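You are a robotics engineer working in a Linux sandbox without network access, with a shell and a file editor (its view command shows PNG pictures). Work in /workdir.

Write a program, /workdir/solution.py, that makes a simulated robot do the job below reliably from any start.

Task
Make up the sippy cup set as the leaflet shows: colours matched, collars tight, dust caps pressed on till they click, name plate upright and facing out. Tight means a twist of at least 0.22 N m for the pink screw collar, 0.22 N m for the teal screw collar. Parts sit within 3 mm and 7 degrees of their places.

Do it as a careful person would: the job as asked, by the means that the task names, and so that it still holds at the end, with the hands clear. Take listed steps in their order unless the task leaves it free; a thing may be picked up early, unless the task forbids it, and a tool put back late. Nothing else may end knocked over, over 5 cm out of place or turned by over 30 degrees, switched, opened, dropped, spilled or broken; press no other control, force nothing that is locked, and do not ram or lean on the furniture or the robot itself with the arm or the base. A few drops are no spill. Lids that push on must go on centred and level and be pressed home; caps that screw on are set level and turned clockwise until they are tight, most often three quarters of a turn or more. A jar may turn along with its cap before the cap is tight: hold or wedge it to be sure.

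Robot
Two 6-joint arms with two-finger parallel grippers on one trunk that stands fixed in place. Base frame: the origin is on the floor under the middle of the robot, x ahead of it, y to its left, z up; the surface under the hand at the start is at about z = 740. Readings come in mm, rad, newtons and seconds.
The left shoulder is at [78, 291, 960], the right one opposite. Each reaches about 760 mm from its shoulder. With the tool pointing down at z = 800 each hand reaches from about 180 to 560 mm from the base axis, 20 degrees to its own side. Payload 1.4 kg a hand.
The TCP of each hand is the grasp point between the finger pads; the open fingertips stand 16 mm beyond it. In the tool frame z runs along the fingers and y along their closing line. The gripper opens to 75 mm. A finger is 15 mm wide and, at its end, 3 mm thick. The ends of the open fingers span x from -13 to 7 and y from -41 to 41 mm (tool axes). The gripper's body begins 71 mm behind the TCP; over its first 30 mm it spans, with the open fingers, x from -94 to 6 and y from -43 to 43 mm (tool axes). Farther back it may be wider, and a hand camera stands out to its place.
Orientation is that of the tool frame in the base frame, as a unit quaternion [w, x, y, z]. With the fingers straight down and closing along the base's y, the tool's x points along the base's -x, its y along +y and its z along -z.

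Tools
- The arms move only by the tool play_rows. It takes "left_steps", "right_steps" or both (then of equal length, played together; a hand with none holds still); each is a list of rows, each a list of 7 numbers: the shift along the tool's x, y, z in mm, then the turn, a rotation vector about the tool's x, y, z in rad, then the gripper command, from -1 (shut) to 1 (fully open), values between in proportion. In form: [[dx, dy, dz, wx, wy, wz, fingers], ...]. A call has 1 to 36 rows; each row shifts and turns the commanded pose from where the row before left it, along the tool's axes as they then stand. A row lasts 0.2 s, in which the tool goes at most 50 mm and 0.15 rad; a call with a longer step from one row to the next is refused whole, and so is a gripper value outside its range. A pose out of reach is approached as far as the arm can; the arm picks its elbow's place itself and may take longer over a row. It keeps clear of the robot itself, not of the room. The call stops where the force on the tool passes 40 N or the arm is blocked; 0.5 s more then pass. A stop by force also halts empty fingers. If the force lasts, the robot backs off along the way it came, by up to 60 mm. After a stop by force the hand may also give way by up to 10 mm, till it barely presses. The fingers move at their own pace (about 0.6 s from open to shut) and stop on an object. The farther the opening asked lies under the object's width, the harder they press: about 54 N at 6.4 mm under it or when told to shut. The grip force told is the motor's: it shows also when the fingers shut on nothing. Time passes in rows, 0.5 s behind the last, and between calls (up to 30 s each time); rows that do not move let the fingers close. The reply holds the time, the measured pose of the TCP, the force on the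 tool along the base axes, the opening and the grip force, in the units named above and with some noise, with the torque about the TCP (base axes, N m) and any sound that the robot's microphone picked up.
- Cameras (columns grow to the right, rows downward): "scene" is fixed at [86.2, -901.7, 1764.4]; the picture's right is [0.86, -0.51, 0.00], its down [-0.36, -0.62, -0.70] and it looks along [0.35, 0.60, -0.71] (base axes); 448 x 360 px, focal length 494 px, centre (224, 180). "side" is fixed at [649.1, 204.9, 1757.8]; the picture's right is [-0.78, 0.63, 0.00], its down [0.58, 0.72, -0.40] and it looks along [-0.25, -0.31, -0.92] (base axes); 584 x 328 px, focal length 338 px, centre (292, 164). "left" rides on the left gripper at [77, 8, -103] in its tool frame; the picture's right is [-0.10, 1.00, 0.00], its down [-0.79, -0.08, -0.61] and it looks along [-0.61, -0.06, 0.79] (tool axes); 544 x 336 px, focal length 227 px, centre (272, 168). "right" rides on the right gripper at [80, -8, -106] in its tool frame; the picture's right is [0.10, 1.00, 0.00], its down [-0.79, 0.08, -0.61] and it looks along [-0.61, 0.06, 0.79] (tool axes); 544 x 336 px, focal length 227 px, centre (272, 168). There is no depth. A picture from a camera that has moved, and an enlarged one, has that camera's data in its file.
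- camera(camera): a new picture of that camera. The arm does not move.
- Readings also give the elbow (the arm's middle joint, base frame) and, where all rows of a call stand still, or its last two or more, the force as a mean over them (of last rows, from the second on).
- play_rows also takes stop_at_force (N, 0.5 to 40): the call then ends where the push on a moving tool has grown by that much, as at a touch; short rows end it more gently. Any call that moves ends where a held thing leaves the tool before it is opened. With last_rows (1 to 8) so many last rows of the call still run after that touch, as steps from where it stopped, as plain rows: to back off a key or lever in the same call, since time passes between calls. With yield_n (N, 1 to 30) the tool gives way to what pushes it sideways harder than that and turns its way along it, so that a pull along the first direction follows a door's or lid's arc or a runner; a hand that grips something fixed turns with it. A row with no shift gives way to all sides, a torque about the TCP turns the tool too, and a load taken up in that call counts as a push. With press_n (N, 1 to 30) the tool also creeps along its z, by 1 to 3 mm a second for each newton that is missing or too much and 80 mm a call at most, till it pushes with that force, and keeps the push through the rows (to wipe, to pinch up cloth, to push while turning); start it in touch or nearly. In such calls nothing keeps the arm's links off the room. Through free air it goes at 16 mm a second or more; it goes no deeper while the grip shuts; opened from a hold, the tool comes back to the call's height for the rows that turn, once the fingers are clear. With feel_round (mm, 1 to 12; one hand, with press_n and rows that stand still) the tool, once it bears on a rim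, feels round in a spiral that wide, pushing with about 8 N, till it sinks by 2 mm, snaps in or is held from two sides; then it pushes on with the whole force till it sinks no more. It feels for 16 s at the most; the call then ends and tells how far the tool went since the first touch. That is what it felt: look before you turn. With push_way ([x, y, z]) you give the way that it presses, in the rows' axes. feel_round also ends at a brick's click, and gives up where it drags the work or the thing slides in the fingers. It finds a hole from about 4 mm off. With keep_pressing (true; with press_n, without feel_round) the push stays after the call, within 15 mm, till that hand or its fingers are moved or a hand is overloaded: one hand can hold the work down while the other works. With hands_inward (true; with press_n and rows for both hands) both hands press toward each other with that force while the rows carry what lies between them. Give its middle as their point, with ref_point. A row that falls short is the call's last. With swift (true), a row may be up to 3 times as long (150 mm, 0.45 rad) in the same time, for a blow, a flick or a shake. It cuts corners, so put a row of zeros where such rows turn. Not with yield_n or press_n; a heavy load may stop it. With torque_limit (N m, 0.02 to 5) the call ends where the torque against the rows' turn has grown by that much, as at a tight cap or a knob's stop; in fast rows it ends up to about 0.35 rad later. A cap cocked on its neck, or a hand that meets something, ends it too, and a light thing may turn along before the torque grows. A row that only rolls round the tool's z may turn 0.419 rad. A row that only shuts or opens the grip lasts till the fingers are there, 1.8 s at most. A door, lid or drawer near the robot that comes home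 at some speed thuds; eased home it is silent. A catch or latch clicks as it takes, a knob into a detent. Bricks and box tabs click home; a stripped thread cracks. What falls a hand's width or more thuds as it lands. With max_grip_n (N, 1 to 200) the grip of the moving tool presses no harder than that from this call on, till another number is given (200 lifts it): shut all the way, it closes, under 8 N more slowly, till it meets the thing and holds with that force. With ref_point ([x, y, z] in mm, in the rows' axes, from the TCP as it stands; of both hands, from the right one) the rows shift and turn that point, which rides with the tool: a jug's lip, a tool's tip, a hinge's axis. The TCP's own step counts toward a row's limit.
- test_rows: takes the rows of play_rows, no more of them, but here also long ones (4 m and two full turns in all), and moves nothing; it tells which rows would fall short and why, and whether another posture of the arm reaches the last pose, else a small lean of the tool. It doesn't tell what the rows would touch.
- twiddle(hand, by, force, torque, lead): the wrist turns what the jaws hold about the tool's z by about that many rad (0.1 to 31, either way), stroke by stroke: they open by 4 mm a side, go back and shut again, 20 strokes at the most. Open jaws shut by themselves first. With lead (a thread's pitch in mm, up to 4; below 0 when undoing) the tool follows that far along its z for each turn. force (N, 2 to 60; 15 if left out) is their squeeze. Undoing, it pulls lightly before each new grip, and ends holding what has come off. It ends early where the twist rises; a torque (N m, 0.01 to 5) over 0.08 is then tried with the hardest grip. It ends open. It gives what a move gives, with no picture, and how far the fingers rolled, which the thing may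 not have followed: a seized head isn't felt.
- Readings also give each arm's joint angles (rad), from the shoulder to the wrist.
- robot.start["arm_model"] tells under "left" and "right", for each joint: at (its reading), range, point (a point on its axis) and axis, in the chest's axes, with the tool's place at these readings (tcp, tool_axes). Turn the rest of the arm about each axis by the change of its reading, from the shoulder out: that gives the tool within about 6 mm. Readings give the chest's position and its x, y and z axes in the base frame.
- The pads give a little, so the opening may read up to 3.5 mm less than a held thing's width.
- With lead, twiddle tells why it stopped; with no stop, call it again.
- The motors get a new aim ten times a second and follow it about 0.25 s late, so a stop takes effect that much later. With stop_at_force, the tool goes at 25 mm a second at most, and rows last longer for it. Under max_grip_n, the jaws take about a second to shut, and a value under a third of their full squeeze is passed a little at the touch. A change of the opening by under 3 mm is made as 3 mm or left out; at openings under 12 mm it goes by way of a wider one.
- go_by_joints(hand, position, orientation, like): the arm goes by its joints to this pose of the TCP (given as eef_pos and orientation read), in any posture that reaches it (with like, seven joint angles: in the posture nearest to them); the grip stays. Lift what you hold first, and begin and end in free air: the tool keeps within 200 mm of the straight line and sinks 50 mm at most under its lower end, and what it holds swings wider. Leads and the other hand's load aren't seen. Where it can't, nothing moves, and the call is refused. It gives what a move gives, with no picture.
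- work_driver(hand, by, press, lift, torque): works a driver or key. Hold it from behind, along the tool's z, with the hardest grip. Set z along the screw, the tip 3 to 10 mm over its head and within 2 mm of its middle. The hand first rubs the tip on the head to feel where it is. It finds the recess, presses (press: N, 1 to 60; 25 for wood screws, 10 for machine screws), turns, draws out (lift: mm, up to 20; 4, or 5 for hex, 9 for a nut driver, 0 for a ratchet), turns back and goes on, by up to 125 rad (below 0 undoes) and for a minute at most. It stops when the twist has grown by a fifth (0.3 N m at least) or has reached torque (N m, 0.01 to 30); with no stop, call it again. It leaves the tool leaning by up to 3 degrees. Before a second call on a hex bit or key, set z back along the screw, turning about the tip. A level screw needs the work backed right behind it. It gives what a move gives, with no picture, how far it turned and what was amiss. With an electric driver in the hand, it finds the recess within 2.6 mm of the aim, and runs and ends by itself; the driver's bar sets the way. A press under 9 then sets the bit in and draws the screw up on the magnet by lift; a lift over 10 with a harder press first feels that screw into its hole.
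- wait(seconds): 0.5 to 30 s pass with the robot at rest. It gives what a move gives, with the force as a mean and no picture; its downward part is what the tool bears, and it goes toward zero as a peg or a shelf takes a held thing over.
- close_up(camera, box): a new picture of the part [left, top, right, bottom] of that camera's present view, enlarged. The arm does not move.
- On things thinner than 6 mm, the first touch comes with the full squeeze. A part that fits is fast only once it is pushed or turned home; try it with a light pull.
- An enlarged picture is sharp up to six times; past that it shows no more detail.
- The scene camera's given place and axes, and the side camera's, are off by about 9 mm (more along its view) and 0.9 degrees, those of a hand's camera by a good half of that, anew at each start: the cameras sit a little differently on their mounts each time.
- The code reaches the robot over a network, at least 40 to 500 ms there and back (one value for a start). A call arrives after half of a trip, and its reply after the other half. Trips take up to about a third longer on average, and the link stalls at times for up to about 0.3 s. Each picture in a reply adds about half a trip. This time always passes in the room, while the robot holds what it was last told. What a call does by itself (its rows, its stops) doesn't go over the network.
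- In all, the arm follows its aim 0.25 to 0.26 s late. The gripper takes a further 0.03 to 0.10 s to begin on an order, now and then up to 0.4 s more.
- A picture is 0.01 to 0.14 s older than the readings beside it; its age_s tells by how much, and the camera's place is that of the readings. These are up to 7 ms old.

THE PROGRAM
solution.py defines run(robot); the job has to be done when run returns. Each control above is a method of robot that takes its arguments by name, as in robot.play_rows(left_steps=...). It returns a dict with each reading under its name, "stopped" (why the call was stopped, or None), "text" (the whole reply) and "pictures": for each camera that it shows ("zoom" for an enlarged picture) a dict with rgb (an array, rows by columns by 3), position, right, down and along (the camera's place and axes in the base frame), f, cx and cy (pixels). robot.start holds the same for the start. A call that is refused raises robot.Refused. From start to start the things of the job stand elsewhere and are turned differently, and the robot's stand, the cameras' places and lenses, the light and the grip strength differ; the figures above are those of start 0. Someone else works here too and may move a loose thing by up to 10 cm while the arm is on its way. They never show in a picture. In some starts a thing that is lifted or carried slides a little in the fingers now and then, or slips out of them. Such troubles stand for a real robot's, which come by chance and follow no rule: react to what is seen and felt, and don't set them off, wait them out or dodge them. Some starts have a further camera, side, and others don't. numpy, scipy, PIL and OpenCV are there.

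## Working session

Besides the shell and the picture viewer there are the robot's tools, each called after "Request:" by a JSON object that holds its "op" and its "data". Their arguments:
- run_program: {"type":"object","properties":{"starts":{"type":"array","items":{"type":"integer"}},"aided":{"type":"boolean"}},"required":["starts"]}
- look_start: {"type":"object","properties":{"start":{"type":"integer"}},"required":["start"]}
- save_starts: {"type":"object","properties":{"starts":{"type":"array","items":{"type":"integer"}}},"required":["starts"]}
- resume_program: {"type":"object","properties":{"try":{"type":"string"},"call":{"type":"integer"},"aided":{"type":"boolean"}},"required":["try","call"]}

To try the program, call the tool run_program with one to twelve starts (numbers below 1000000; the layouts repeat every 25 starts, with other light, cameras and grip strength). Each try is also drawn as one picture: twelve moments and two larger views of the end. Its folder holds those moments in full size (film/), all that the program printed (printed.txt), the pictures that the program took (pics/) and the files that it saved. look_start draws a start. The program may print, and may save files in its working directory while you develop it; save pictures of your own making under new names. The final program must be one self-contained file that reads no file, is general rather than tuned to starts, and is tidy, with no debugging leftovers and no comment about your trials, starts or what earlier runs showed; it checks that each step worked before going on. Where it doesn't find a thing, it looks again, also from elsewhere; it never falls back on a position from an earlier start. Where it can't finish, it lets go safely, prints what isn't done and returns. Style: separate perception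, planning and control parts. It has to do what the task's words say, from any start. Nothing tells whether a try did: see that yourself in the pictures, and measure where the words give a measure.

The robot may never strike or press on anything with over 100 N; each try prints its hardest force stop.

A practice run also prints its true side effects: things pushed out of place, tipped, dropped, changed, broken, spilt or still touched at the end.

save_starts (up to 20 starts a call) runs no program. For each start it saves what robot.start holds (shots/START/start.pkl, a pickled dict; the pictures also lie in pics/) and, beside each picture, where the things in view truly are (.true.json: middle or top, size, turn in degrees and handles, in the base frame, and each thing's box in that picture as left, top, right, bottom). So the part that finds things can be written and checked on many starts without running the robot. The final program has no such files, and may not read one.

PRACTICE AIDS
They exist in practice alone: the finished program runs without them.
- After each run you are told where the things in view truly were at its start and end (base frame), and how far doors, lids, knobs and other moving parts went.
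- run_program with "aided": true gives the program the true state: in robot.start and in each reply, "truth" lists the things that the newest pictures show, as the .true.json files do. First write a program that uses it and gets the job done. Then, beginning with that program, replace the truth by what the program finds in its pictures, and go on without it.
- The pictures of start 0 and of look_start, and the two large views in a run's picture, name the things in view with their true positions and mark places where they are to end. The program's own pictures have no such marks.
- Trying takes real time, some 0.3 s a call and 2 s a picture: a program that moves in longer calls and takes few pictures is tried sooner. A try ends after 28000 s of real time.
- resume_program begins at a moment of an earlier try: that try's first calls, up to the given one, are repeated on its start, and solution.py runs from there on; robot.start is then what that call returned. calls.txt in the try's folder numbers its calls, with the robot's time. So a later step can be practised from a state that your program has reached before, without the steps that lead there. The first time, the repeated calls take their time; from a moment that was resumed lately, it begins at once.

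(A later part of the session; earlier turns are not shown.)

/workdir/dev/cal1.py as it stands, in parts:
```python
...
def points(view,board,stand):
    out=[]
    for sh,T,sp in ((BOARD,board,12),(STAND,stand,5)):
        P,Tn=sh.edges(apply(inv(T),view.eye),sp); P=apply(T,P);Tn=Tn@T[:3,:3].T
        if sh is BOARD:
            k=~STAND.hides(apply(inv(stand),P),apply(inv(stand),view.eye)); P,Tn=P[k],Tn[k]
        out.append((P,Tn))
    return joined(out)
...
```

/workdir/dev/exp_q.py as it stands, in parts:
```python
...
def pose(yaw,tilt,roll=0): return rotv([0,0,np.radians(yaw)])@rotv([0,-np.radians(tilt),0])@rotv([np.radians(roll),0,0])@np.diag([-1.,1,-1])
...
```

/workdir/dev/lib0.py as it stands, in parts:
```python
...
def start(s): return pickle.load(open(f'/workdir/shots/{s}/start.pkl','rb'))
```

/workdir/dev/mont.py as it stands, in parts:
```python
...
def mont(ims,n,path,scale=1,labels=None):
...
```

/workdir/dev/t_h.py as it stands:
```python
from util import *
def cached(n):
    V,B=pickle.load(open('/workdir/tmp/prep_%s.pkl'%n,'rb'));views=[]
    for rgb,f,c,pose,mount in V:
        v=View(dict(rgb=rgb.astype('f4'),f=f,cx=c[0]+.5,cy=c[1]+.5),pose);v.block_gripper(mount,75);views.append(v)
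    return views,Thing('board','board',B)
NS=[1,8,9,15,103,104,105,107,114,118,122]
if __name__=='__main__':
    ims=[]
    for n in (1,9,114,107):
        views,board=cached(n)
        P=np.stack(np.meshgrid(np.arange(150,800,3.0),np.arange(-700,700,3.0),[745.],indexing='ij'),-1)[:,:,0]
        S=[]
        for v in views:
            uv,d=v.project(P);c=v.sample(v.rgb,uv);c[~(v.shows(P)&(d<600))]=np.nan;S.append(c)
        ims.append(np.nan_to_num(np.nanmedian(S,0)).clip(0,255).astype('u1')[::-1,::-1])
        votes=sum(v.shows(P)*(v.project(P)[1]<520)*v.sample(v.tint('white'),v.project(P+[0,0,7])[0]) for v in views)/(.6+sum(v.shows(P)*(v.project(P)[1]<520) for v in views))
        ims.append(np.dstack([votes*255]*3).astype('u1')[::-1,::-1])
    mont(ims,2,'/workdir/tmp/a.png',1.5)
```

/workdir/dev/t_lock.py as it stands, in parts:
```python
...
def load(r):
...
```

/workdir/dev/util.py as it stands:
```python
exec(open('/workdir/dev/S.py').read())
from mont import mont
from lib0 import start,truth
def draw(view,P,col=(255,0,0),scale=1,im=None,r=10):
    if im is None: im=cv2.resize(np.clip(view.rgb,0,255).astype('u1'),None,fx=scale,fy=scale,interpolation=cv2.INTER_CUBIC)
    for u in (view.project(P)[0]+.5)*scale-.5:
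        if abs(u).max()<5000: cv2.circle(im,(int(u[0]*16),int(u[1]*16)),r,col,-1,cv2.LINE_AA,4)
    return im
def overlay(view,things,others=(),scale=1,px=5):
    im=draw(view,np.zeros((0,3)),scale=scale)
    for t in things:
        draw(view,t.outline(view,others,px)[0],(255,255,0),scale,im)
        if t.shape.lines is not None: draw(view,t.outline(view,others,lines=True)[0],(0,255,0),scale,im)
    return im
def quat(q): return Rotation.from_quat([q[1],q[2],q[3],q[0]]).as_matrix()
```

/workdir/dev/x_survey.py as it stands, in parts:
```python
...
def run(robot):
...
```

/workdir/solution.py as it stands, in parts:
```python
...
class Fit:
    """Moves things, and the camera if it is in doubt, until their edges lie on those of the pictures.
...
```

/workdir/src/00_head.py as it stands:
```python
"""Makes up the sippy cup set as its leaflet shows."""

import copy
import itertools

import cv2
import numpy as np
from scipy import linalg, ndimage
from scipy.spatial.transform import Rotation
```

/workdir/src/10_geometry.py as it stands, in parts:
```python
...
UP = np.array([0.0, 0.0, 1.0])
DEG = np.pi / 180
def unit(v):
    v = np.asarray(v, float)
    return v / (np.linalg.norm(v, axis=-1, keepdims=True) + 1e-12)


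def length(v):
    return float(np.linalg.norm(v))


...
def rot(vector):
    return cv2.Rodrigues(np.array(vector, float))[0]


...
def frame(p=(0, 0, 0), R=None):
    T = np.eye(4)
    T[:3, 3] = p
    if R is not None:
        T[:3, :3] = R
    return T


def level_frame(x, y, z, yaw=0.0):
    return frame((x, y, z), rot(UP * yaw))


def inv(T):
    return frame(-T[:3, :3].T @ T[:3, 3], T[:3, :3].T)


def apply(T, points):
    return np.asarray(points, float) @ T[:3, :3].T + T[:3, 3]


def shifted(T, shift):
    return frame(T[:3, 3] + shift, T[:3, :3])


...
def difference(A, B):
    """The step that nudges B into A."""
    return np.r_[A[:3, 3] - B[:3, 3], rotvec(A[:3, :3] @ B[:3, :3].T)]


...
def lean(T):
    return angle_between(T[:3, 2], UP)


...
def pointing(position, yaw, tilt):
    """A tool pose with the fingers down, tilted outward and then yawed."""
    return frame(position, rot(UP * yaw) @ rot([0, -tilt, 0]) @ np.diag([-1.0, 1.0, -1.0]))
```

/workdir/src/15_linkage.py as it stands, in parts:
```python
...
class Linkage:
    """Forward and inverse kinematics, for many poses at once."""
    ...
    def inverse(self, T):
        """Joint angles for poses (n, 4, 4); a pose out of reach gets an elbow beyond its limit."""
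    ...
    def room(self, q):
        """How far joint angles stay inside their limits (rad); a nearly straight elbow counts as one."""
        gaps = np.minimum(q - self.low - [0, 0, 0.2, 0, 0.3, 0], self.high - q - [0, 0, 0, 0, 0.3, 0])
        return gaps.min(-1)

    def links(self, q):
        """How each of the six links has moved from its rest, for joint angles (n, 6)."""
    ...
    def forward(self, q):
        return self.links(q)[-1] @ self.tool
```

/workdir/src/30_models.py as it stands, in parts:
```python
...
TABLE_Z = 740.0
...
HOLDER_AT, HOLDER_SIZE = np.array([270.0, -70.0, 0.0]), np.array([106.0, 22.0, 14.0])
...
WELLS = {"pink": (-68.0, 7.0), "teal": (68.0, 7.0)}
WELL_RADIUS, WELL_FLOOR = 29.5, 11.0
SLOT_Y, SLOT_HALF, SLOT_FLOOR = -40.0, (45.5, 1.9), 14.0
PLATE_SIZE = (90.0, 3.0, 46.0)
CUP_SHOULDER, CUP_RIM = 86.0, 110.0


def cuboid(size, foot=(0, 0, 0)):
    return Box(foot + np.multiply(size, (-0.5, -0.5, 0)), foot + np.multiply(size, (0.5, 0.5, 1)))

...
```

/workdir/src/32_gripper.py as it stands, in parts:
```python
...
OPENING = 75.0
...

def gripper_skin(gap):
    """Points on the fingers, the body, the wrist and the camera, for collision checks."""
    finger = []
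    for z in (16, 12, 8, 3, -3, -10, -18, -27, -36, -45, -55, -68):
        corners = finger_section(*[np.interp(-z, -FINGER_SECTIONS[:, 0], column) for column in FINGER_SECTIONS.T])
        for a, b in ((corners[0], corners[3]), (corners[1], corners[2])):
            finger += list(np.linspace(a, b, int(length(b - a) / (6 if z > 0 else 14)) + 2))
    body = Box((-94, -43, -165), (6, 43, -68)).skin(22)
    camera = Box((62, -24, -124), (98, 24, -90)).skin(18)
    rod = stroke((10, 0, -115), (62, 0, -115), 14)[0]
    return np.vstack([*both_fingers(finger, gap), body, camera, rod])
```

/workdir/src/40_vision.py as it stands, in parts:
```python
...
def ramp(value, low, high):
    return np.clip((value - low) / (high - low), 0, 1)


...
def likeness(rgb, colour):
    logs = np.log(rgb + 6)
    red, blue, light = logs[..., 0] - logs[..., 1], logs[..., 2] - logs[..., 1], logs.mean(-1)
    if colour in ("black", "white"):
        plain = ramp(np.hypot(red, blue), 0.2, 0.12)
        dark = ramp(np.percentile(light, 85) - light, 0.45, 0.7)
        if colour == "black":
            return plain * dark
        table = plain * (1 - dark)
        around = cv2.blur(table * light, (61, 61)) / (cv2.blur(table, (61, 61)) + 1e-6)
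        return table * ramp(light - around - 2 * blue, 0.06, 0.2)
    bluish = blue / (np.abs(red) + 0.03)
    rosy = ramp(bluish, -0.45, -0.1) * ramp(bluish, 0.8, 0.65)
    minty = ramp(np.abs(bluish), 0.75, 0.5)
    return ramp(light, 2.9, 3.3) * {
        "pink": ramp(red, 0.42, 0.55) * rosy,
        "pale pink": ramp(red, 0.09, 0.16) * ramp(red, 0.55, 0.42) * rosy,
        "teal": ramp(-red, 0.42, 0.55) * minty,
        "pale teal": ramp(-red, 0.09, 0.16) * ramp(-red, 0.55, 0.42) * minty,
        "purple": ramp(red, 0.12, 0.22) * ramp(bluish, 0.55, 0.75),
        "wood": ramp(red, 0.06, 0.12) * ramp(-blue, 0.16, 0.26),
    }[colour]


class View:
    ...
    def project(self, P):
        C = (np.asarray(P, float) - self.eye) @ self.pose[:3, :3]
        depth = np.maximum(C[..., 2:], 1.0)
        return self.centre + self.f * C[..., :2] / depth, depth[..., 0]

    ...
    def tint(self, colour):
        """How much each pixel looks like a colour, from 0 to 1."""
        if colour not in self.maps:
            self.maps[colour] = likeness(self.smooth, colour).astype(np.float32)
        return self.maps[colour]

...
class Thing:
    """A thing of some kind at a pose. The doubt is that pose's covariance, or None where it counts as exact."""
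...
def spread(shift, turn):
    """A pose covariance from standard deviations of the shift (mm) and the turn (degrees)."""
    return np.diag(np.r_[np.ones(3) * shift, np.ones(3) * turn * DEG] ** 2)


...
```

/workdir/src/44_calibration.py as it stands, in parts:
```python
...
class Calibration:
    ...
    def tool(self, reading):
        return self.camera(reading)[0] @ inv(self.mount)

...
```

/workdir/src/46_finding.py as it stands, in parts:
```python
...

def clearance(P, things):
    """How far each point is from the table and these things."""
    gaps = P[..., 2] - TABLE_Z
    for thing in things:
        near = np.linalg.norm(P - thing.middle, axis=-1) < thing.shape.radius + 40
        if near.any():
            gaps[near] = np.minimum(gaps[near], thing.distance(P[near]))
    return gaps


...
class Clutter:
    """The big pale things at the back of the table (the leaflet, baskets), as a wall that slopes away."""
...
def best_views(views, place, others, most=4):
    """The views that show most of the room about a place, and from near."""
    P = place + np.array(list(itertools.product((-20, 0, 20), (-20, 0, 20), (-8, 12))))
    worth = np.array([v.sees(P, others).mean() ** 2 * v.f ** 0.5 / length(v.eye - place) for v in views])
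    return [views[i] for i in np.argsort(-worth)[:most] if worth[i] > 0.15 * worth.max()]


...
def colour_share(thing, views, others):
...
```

```bash
cd /workdir/dev && cat > t_d.py <<'E'
from t_h import *
ims=[]
for n in (1,8,107,122):
    views,board=cached(n);B=Thing('p','plate',board.pose@frame(HOLDER_AT),None,'purple')
    near=best_views(views,B.middle,[])
    print(n,colour_share(B,near,[board]),Fit(near,[B.at(B.pose,spread(1,1))],[board]).run(2).tally)
    for v in near[:3]:
        im=overlay(v,[B],[board],4);c=((v.project(B.middle)[0]+.5)*4).astype(int);im=cv2.getRectSubPix(im,(400,200),tuple(map(float,c)));ims.append(im)
    w=cv2.getRectSubPix(cv2.resize((v.tint('purple')*255).astype('u1'),None,fx=4,fy=4),(400,200),tuple(map(float,c)));ims.append(np.dstack([w]*3))
st,L=pickle.load(open('/workdir/runs/008_start0/log.pkl','rb'))
for i in (14,17,20,13): ims.append(cv2.resize(L[i]['pic']['rgb'],(400,int(400*L[i]['pic']['rgb'].shape[0]/L[i]['pic']['rgb'].shape[1])))[:300])
mont(ims,4,'/workdir/tmp/a.png')
E
python3 t_d.py
```

```text
1 0.25791332 {'p': array([38.71, 73.  ])}
8 0.010191979 {'p': array([31.87, 53.  ])}
107 0.06043298 {'p': array([42.59, 73.  ])}
122 0.17471541 {'p': array([43.36, 66.  ])}
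```

View /workdir/tmp/a.png

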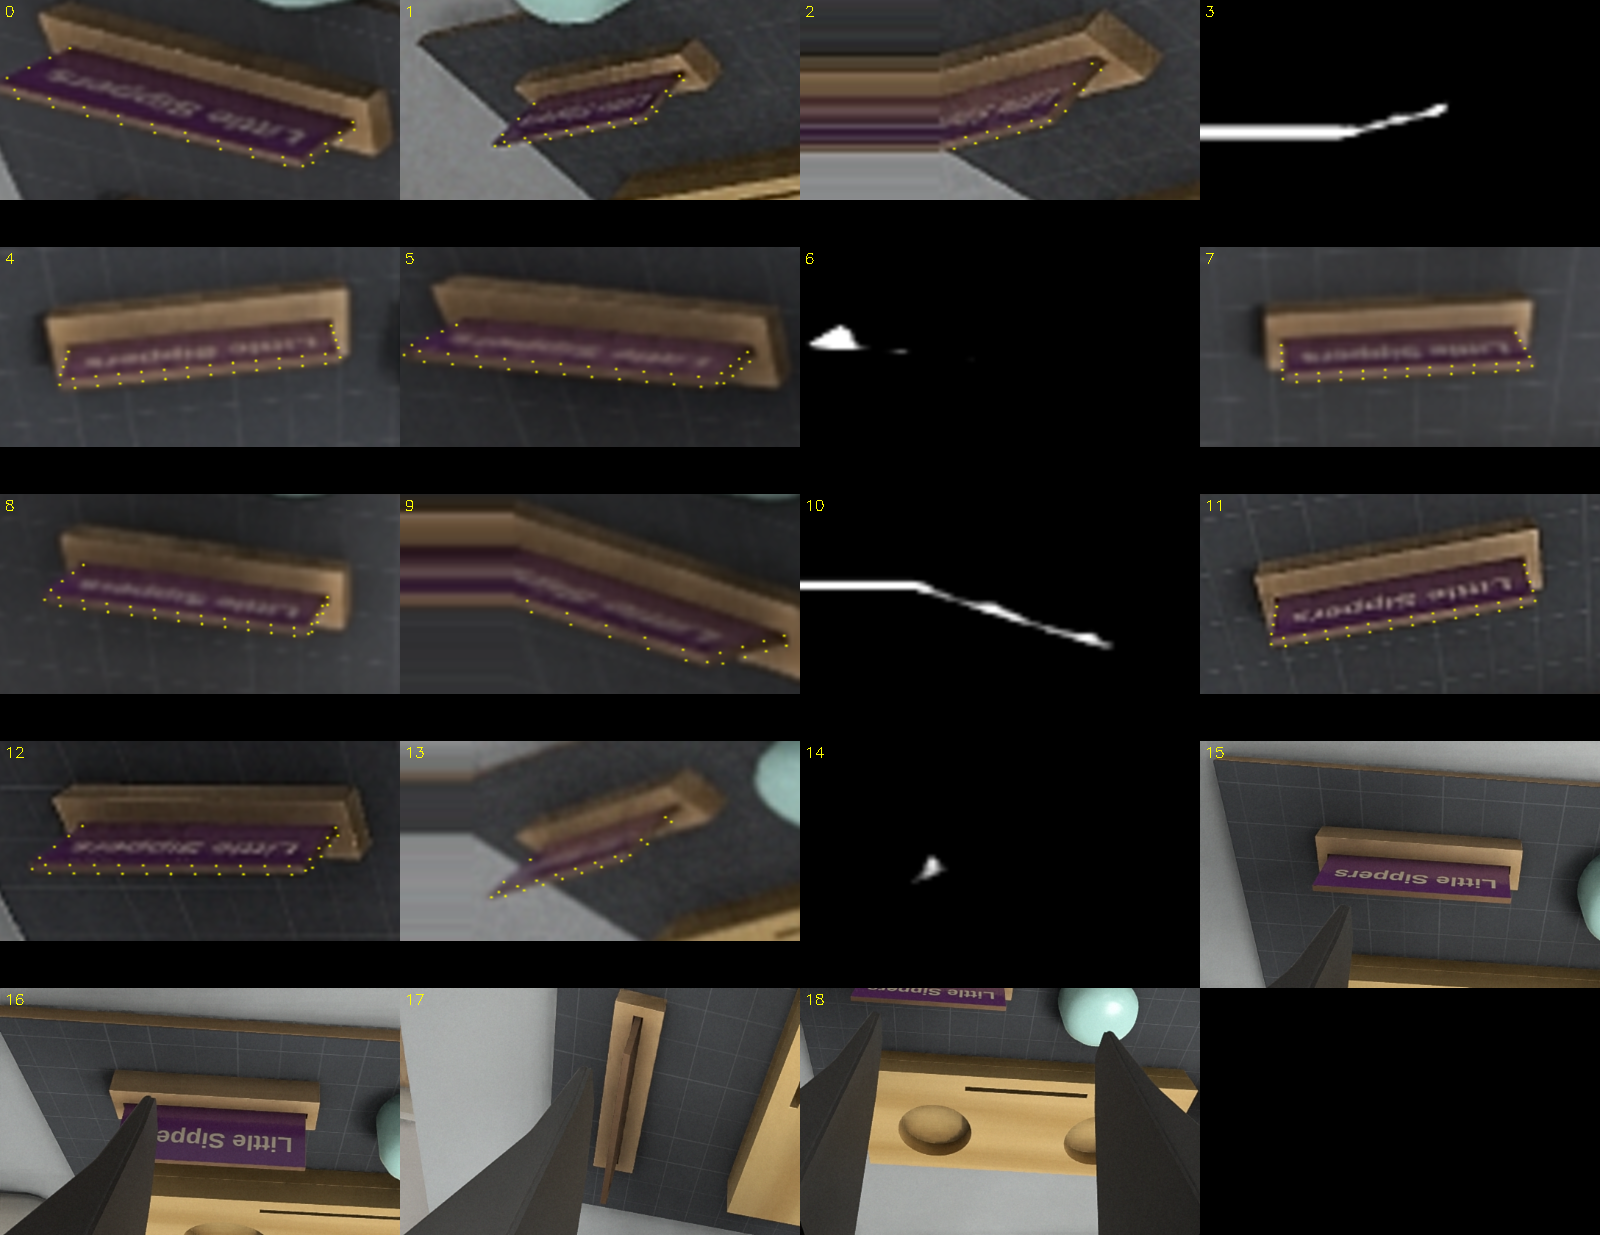

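```bash
cd /workdir && python3 - <<'E'
s=open('src/40_vision.py').read()
s=s.replace('''"purple": ramp(red, 0.12, 0.22) * ramp(bluish, 0.55, 0.75),''','''"purple": ramp(red, 0.12, 0.22) * ramp(bluish, 0.05, 0.3) * ramp(rgb[..., 0], 160, 125),''')
open('src/40_vision.py','w').write(s)
s=open('src/15_linkage.py').read()
s=s.replace("[0, 0, 0.2, 0, 0.3, 0]","[0, 0, 0.42, 0, 0.3, 0]")
open('src/15_linkage.py','w').write(s)
s=open('src/30_models.py').read()
s=s.replace('CUP_SHOULDER, CUP_RIM = 86.0, 110.0\n','''CUP_SHOULDER, CUP_RIM = 86.0, 110.0
RING_ON_BLOCK = 3.0
# How high the foot of each part sits over the foot of its cup.
SEATS = {"ring": 40.0, "spout": 104.3, "collar": 100.0, "cap": 116.0}
''')
open('src/30_models.py','w').write(s)
E
cat > src/50_grasps.py <<'E'
# ======================================================================
# Planning: the ways to take each kind of thing.
# ======================================================================

class Grasp:
    """A tool pose in a thing's frame, with the thing's width there and a cost.

    Grasps of one family hold the thing alike once the fingers have shut and squared it up.
    """

    def __init__(self, family, point, depth, yaw, tilt, skew, width, cost=0.0):
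        square = pointing(point, yaw * DEG, tilt * DEG)
        self.tool = square @ frame(R=rot([skew * DEG, 0, 0])) @ frame((0, 0, -depth))
        self.held = inv(square @ frame((0, 0, -depth)))
        self.family, self.skew, self.width = family, skew, width
        self.cost = cost + (skew / 10) ** 2 + (max(abs(tilt - 15) - 10, 0) / 30) ** 2

    @property
    def opening(self):
        return min(self.width + 20, OPENING)


def round_grasps(height, depth, width, tilts, skews=(0, -10, 10, -20, 20), cost=0.0):
    return [Grasp((height, tilt), (0, 0, height), depth, yaw, tilt, skew, width, cost)
            for yaw in range(0, 360, 15) for tilt in tilts for skew in skews]


def ring_grasps():
    """Across the rim, clear of the handles."""
    return [Grasp((yaw % 180, tilt), (0, 0, 50), 11, yaw, tilt, skew, 58, (max(abs(yaw % 180 - 90) - 40, 0) / 20) ** 2)
            for yaw in (*range(34, 147, 8), *range(214, 327, 8)) for tilt in range(-49, 57, 7) for skew in (0, -12, 12)]


def plate_grasps():
    """By its faces, near its upper edge."""
    return [Grasp((x, yaw, tilt), (x, 0, 38), 10, yaw, tilt, 0, 3, (x / 40) ** 2)
            for x in range(-32, 33, 8) for yaw in (0, 180) for tilt in range(-10, 51, 5)]


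GRASPS = {
    "cup": round_grasps(68, 0, 58, range(-70, 77, 7), (0, -10, 10)),
    "ring": ring_grasps(),
    "spout": round_grasps(19.5, 9, 23, range(-35, 92, 7)),
    "collar": round_grasps(10, 11, 56, range(-35, 92, 7)),
    "cap": round_grasps(13, 8, 48, range(-35, 92, 7)),
    "plate": plate_grasps(),
}
# How hard each kind is gripped (N), and how far it is lifted to come clear of its seat.
SQUEEZE = {"cup": 25, "ring": 18, "spout": 10, "collar": 25, "cap": 12, "plate": 25}
LIFT = {"cup": 25, "ring": 32, "spout": 20, "collar": 46, "cap": 32, "plate": 24}
STAND_OFF = 50.0
E
cat > src/52_planner.py <<'E'
# ======================================================================
# Planning: where a hand can go, and how a part gets to its place.
# ======================================================================

def backed(tool, distance=STAND_OFF):
    return tool @ frame((0, 0, -distance))


def carried(poses, points):
    """Points of a frame at each of many poses."""
    return points @ poses[:, :3, :3].transpose(0, 2, 1) + poses[:, None, :3, 3]


class Planner:
    """Plans for one arm among the things of the scene."""

    def __init__(self, linkage, scene):
        self.linkage, self.scene = linkage, scene

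    def room(self, tools):
        return self.linkage.room(self.linkage.inverse(tools))

    def tightness(self, tools, gap, things):
        """The cost of having the gripper at each of these poses; it is infinite where it would touch something."""
        P = carried(tools, gripper_skin(gap))
        flat = [t for t in things if t.kind == "board"]
        low = clearance(P, flat).min(1)
        near = clearance(P, [t for t in things if t.kind != "board"], table=False).min(1)
        cost = 3 * ramp(near, 14, 2) ** 2 + ramp(low, 4, 1) + 4 * ramp(self.scene.clutter.distance(P).min(1), 12, -25)
        return np.where((low > 1.0) & (near > 2.0), cost, np.inf)

    def options(self, thing, placing):
        """For each family, the best grasp of a thing as it lies: {family: (cost, grasp)}."""
        grasps = [g for g in GRASPS[thing.kind] if not (placing and g.skew)]
        tools = thing.pose @ np.array([g.tool for g in grasps])
        lifted = frame(UP * LIFT[thing.kind]) @ tools
        room = np.min([self.room(T) for T in (tools, lifted, backed(tools))], axis=0)
        costs = np.array([g.cost for g in grasps]) + 2 * ramp(room, 0.4, 0.05) ** 2 + awkwardness(self.linkage, tools)
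        costs[room < 0.05] = np.inf
        others = self.scene.others(thing)
        for opening in {g.opening for g in grasps}:
            for distance, share in ((0, 1.0), (STAND_OFF / 2, 0.3), (STAND_OFF, 0.3)):
                rows = np.flatnonzero(np.isfinite(costs) & [g.opening == opening for g in grasps])
                if len(rows):
                    at = backed(tools[rows], distance)
                    costs[rows] += share * self.tightness(at, opening, others)
                    costs[rows[thing.distance(carried(at, gripper_skin(opening))).min(1) < 2.5]] = np.inf
        best = {}
        for i in np.argsort(costs)[:np.isfinite(costs).sum()]:
            best.setdefault(grasps[i].family, (costs[i], grasps[i]))
        return best

    def gaps(self, postures, body, things):
        """The least clearance of the hand's body and of the forearm in each posture."""
        hand = carried(self.linkage.forward(postures), body)
        forearm = carried(self.linkage.links(postures)[2], np.linspace(*self.linkage.points[2:4], 4))
        gaps = np.minimum(clearance(hand, things).min(1), clearance(forearm, things).min(1) - 55)
        return np.minimum(gaps, self.scene.clutter.distance(hand).min(1))

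    def line(self, a, b):
        """Postures from a to b, some 12 mm apart."""
        ends = self.linkage.forward(np.array([a, b]))
        n = int(max(np.abs(b - a).max() / 0.05, length(difference(*ends)[:3]) / 12)) + 2
        return np.linspace(a, b, n)

    def path(self, start, goal, body, things):
        """Postures that lead the tool from start to goal through free air, or None."""
        ends = self.linkage.inverse(np.array([start, goal]))
        tight = self.gaps(ends, body, things)

        def free(a, b):
            postures = self.line(a, b)
            places = self.linkage.forward(postures)[:, None, :3, 3]
            away = np.linalg.norm(places - [start[:3, 3], goal[:3, 3]], axis=-1)
            return np.all(self.gaps(postures, body, things) > np.minimum((tight - 1.5 + away / 6).min(1), 25))

        def ways_out(tool, q):
            inward = unit((self.linkage.base - tool[:3, 3]) * [1, 1, 0])
            shifts = [UP * up + inward * back + np.cross(UP, inward) * side
                      for up in (10, 40, 80, 130, 190) for back in (0, 40, 90, 150) for side in (0, -60, 60)]
            postures = self.linkage.inverse(np.array([shifted(tool, s) for s in sorted(shifts, key=length)]))
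            return [q, *postures[self.linkage.room(postures) > -0.1]]

        outs, ins = ways_out(start, ends[0]), ways_out(goal, ends[1])
        leads_out = functools.cache(lambda i: i == 0 or free(ends[0], outs[i]))
        leads_in = functools.cache(lambda j: j == 0 or free(ins[j], ends[1]))
        for i, j in sorted(itertools.product(range(len(outs)), range(len(ins))), key=lambda p: p[0] ** 2 + p[1] ** 2):
            if leads_out(i) and leads_in(j) and free(outs[i], ins[j]):
                return [ends[0], *[outs[i]] * (i > 0), *[ins[j]] * (j > 0), ends[1]]
        return None


def awkwardness(linkage, tools):
    """A small cost for a wrist that is rolled or bent far from straight."""
    q = linkage.inverse(tools)
    return 0.15 * q[:, 5] ** 2 + 0.5 * q[:, 4] ** 2


def free_spots(thing, scene, most=7):
    """Places on the board, in reach of both arms, where a thing can stand with room around it."""
    board, others = scene.things["board"], [t for t in scene.others(thing) if t.kind != "board"]
    P = np.array(list(itertools.product(np.arange(-330, 331, 10.0), np.arange(-70, 71, 10.0), [20.0])))
    P = apply(board.pose, P)
    room = np.min([clearance(P + UP * z, others, table=False) for z in (0, 30)], axis=0) - thing.shape.radius
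    merit = np.minimum(room, 35) - np.hypot(P[:, 0] - 400, P[:, 1]) / 8
    merit[room < (-20 if thing.kind == "cup" else 6)] = -np.inf
    spots = []
    while len(spots) < most and np.isfinite(merit.max()):
        spots.append(P[merit.argmax()] - 20 * UP)
        merit[np.linalg.norm(P - P[merit.argmax()], axis=1) < 45] = -np.inf
    return spots


def resting(thing, spot, tilt, yaw):
    """The pose of a thing that lies over a spot with this tilt about its own x."""
    R = rot(UP * yaw) @ rot([tilt, 0, 0])
    return frame(np.r_[(spot - R @ thing.shape.middle)[:2], spot[2] - (thing.shape.skin @ R[2]).min()], R)


def way_stations(thing, scene):
    """Poses in which a thing may be set down on its way."""
    spots, yaws = free_spots(thing, scene), np.radians(np.arange(0, 360, 20))
    if thing.kind == "ring":
        blocks = [t for t in scene.others(thing) if t.kind == "block"]
        rings = [t for t in scene.others(thing) if t.kind == "ring"]
        poses = [level_frame(*(b.pose[:3, 3] + UP * RING_ON_BLOCK), yaw) for b in blocks for yaw in yaws[:9]
                 if all(length((b.middle - r.middle)[:2]) > 20 for r in rings)]
    elif thing.kind == "plate":
        poses = [scene.things["board"].pose @ level_frame(*HOLDER_AT, yaw) for yaw in (0, np.pi)]
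    else:
        poses = [frame(spot) for spot in spots]
    if lean(thing.pose) > 40 * DEG and thing.kind in LYING:
        poses += [resting(thing, spot, LYING[thing.kind], yaw) for spot in spots[:2] for yaw in yaws]
    others = [t for t in scene.others(thing) if t.kind != "board" and not (thing.kind, t.kind) == ("ring", "block")]
    return [pose for pose in poses if clearance(thing.at(pose).skin, others, table=False).min() > 8]


LYING = {"cup": 90 * DEG, "ring": 62 * DEG}


class Move:
    """One hand takes a thing with a grasp and sets it down at a pose."""

    def __init__(self, side, grasp, pose, final):
        self.side, self.grasp, self.pose, self.final = side, grasp, pose, final


def plan_moves(thing, goals, scene, planners):
    """The cheapest chain of moves that brings a thing to one of the goals, given as (pose, cost), or None."""
    stations = way_stations(thing, scene)
    poses = [thing.pose, *(pose for pose, _ in goals), *stations]
    extras = [0.0, *(cost for _, cost in goals), *[MOVE_COST] * len(stations)]
    options = functools.cache(lambda i, side: planners[side].options(thing.at(poses[i]), placing=i > 0))
    last = len(goals)

    def best_move(i, j):
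        moves = [(cost + options(j, side)[family][0] + extras[j], Move(side, grasp, poses[j], j <= last))
                 for side in planners for family, (cost, grasp) in options(i, side).items()
                 if family in options(j, side)]
        return min(moves, key=lambda m: m[0], default=(np.inf, None))

    queue, done = [(0.0, 0, [])], set()
    while queue:
        queue.sort(key=lambda entry: entry[0])
        cost, i, moves = queue.pop(0)
        if 0 < i <= last:
            return moves
        if i in done:
            continue
        done.add(i)
        for j in range(1, len(poses)):
            finished = min((c for c, k, _ in queue if 0 < k <= last), default=np.inf)
            if j not in done and cost + extras[j] < finished:
                step, move = best_move(i, j)
                if move is not None:
                    queue.append((cost + step, j, moves + [move]))
    return None


MOVE_COST = 4.0
E
python3 - <<'E'
s=open('/workdir/src/00_head.py').read().replace('import copy\n','import copy\nimport functools\n');open('/workdir/src/00_head.py','w').write(s)
s=open('/workdir/src/32_gripper.py').read().replace('def gripper_skin','@functools.cache\ndef gripper_skin');open('/workdir/src/32_gripper.py','w').write(s)
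s=open('/workdir/src/46_finding.py').read()
s=s.replace('''def clearance(P, things):
    """How far each point is from the table and these things."""
    gaps = P[..., 2] - TABLE_Z
    for thing in things:
        near = np.linalg.norm(P - thing.middle, axis=-1) < thing.shape.radius + 40
        if near.any():
            gaps[near] = np.minimum(gaps[near], thing.distance(P[near]))
    return gaps
''','''def clearance(P, things, table=True, enough=100.0):
    """How far each point is from these things and the table."""
    gaps = np.minimum(P[..., 2] - TABLE_Z, enough) if table else np.full(P.shape[:-1], enough)
    for thing in things:
        offset = P - thing.middle
        rough = np.sqrt(np.einsum("...i,...i", offset, offset)) - thing.shape.radius
        near = rough < 60
        rough[near] = thing.distance(P[near])
        gaps = np.minimum(gaps, rough)
    return gaps
''')
open('/workdir/src/46_finding.py','w').write(s)
E
cat > dev/t_plan.py <<'E'
from t_h import *
class Sc:
    def others(self,t=None): return [u for u in self.things.values() if t is None or u.name!=t.name]
def world(n):
    views,board=cached(n);sc=Sc();sc.clutter=Clutter(views)
    names=['board','stand','b1','b2','pink cup','teal cup','pink ring','teal ring','pink collar','teal collar','pink cap','teal cap','plate','pink spout','teal spout']
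    sc.things={nm:Thing(nm,b,c,None,d) for nm,(a,b,c,d) in zip(names,pickle.load(open('/workdir/tmp/world_%d.pkl'%n,'rb')))}
    sc.things['plate'].pose=board.pose@frame(HOLDER_AT)
    return sc
st=start(0);chest=frame(st['chest position'],np.array(st['chest axes']).T)
if __name__=='__main__':
 for n in NS[int(sys.argv[1])::2]:
    sc=world(n);PL={s:Planner(Linkage(st['arm_model'][s],chest),sc) for s in('right','left')};S=sc.things['stand'].pose;o=str(n);t0=time.time()
    for nm in ['pink cup','teal cup','teal ring','pink ring','pink spout','teal spout','pink collar','teal collar','plate','pink cap','teal cap']:
        t=sc.things[nm]
        if nm=='plate': goals=[(S@frame((0,SLOT_Y,SLOT_FLOOR)),0)]
        else:
            g=S@frame((*WELLS[nm[:4]],WELL_FLOOR+SEATS.get(t.kind,0)));goals=[(g,0)]
            if t.kind=='ring': goals+=[(g@level_frame(0,0,0,a*DEG),3+abs(a)/20) for a in(-20,20,-40,40)]
        M=plan_moves(t,goals,sc,PL)
        o+=' | '+nm[0]+nm[5:8]+' '+('NONE' if M is None else ','.join(m.side[0]+str(m.grasp.family[-1])+('s%d'%m.grasp.skew if m.grasp.skew else '') for m in M))
        if M and t.kind=='ring' and M[-1].pose is not goals[0][0]: o+='*'
        t.pose=goals[0][0]
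    print(o,'T%.0f'%(time.time()-t0),flush=True)
E
cd dev; export OMP_NUM_THREADS=1 OPENBLAS_NUM_THREADS=1; (python3 t_plan.py 0 & python3 t_plan.py 1; wait)
```

```text
8 | pcup r35 | tcup r35 | trin r28 | prin r35 | pspo l0,r7 | tspo l7,r7 | pcol r21 | tcol r28 | p r20 | pcap r28 | tcap r28 T11
1 | pcup r35 | tcup r42 | trin r28 | prin l56 | pspo NONE | tspo NONE | pcol r28 | tcol r28 | p r20 | pcap r49s-10 | tcap r21 T14
9 | pcup r42 | tcup NONE | trin r28 | prin l28,r35 | pspo NONE | tspo NONE | pcol r28 | tcol r28 | p r20 | pcap r35 | tcap r21 T12
15 | pcup r35 | tcup r35 | trin r28 | prin r28 | pspo l7,r7 | tspo NONE | pcol r28 | tcol r28 | p r20 | pcap r28 | tcap r21 T19
103 | pcup r49 | tcup r49 | trin r42 | prin l42 | pspo NONE | tspo NONE | pcol r35 | tcol r28 | p r20 | pcap l49 | tcap r28 T11
104 | pcup r35 | tcup r35 | trin r28 | prin l49,r35 | pspo NONE | tspo NONE | pcol r28 | tcol r28 | p r20 | pcap r28 | tcap r28 T13
105 | pcup r42 | tcup r42 | trin r42 | prin l56s-12 | pspo NONE | tspo NONE | pcol r28 | tcol r28 | p r20 | pcap l49s10 | tcap r28 T14
107 | pcup r35 | tcup r35 | trin r28 | prin l35,r35 | pspo NONE | tspo NONE | pcol r28 | tcol r28 | p r20 | pcap r28 | tcap r14 T16
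114 | pcup r35 | tcup NONE | trin r28 | prin l56 | pspo l-7,r-7 | tspo l-7,r-7 | pcol r28 | tcol r28 | p r20 | pcap r49 | tcap r28 T14
118 | pcup r35 | tcup r35 | trin r28 | prin r28 | pspo l7,r7 | tspo NONE | pcol r28 | tcol r28 | p r20 | pcap r28 | tcap r28 T9
122 | pcup r35 | tcup r35 | trin r28 | prin r49s12 | pspo l7,r-7 | tspo NONE | pcol r28 | tcol r28 | p r20 | pcap r28 | tcap r28 T17
```

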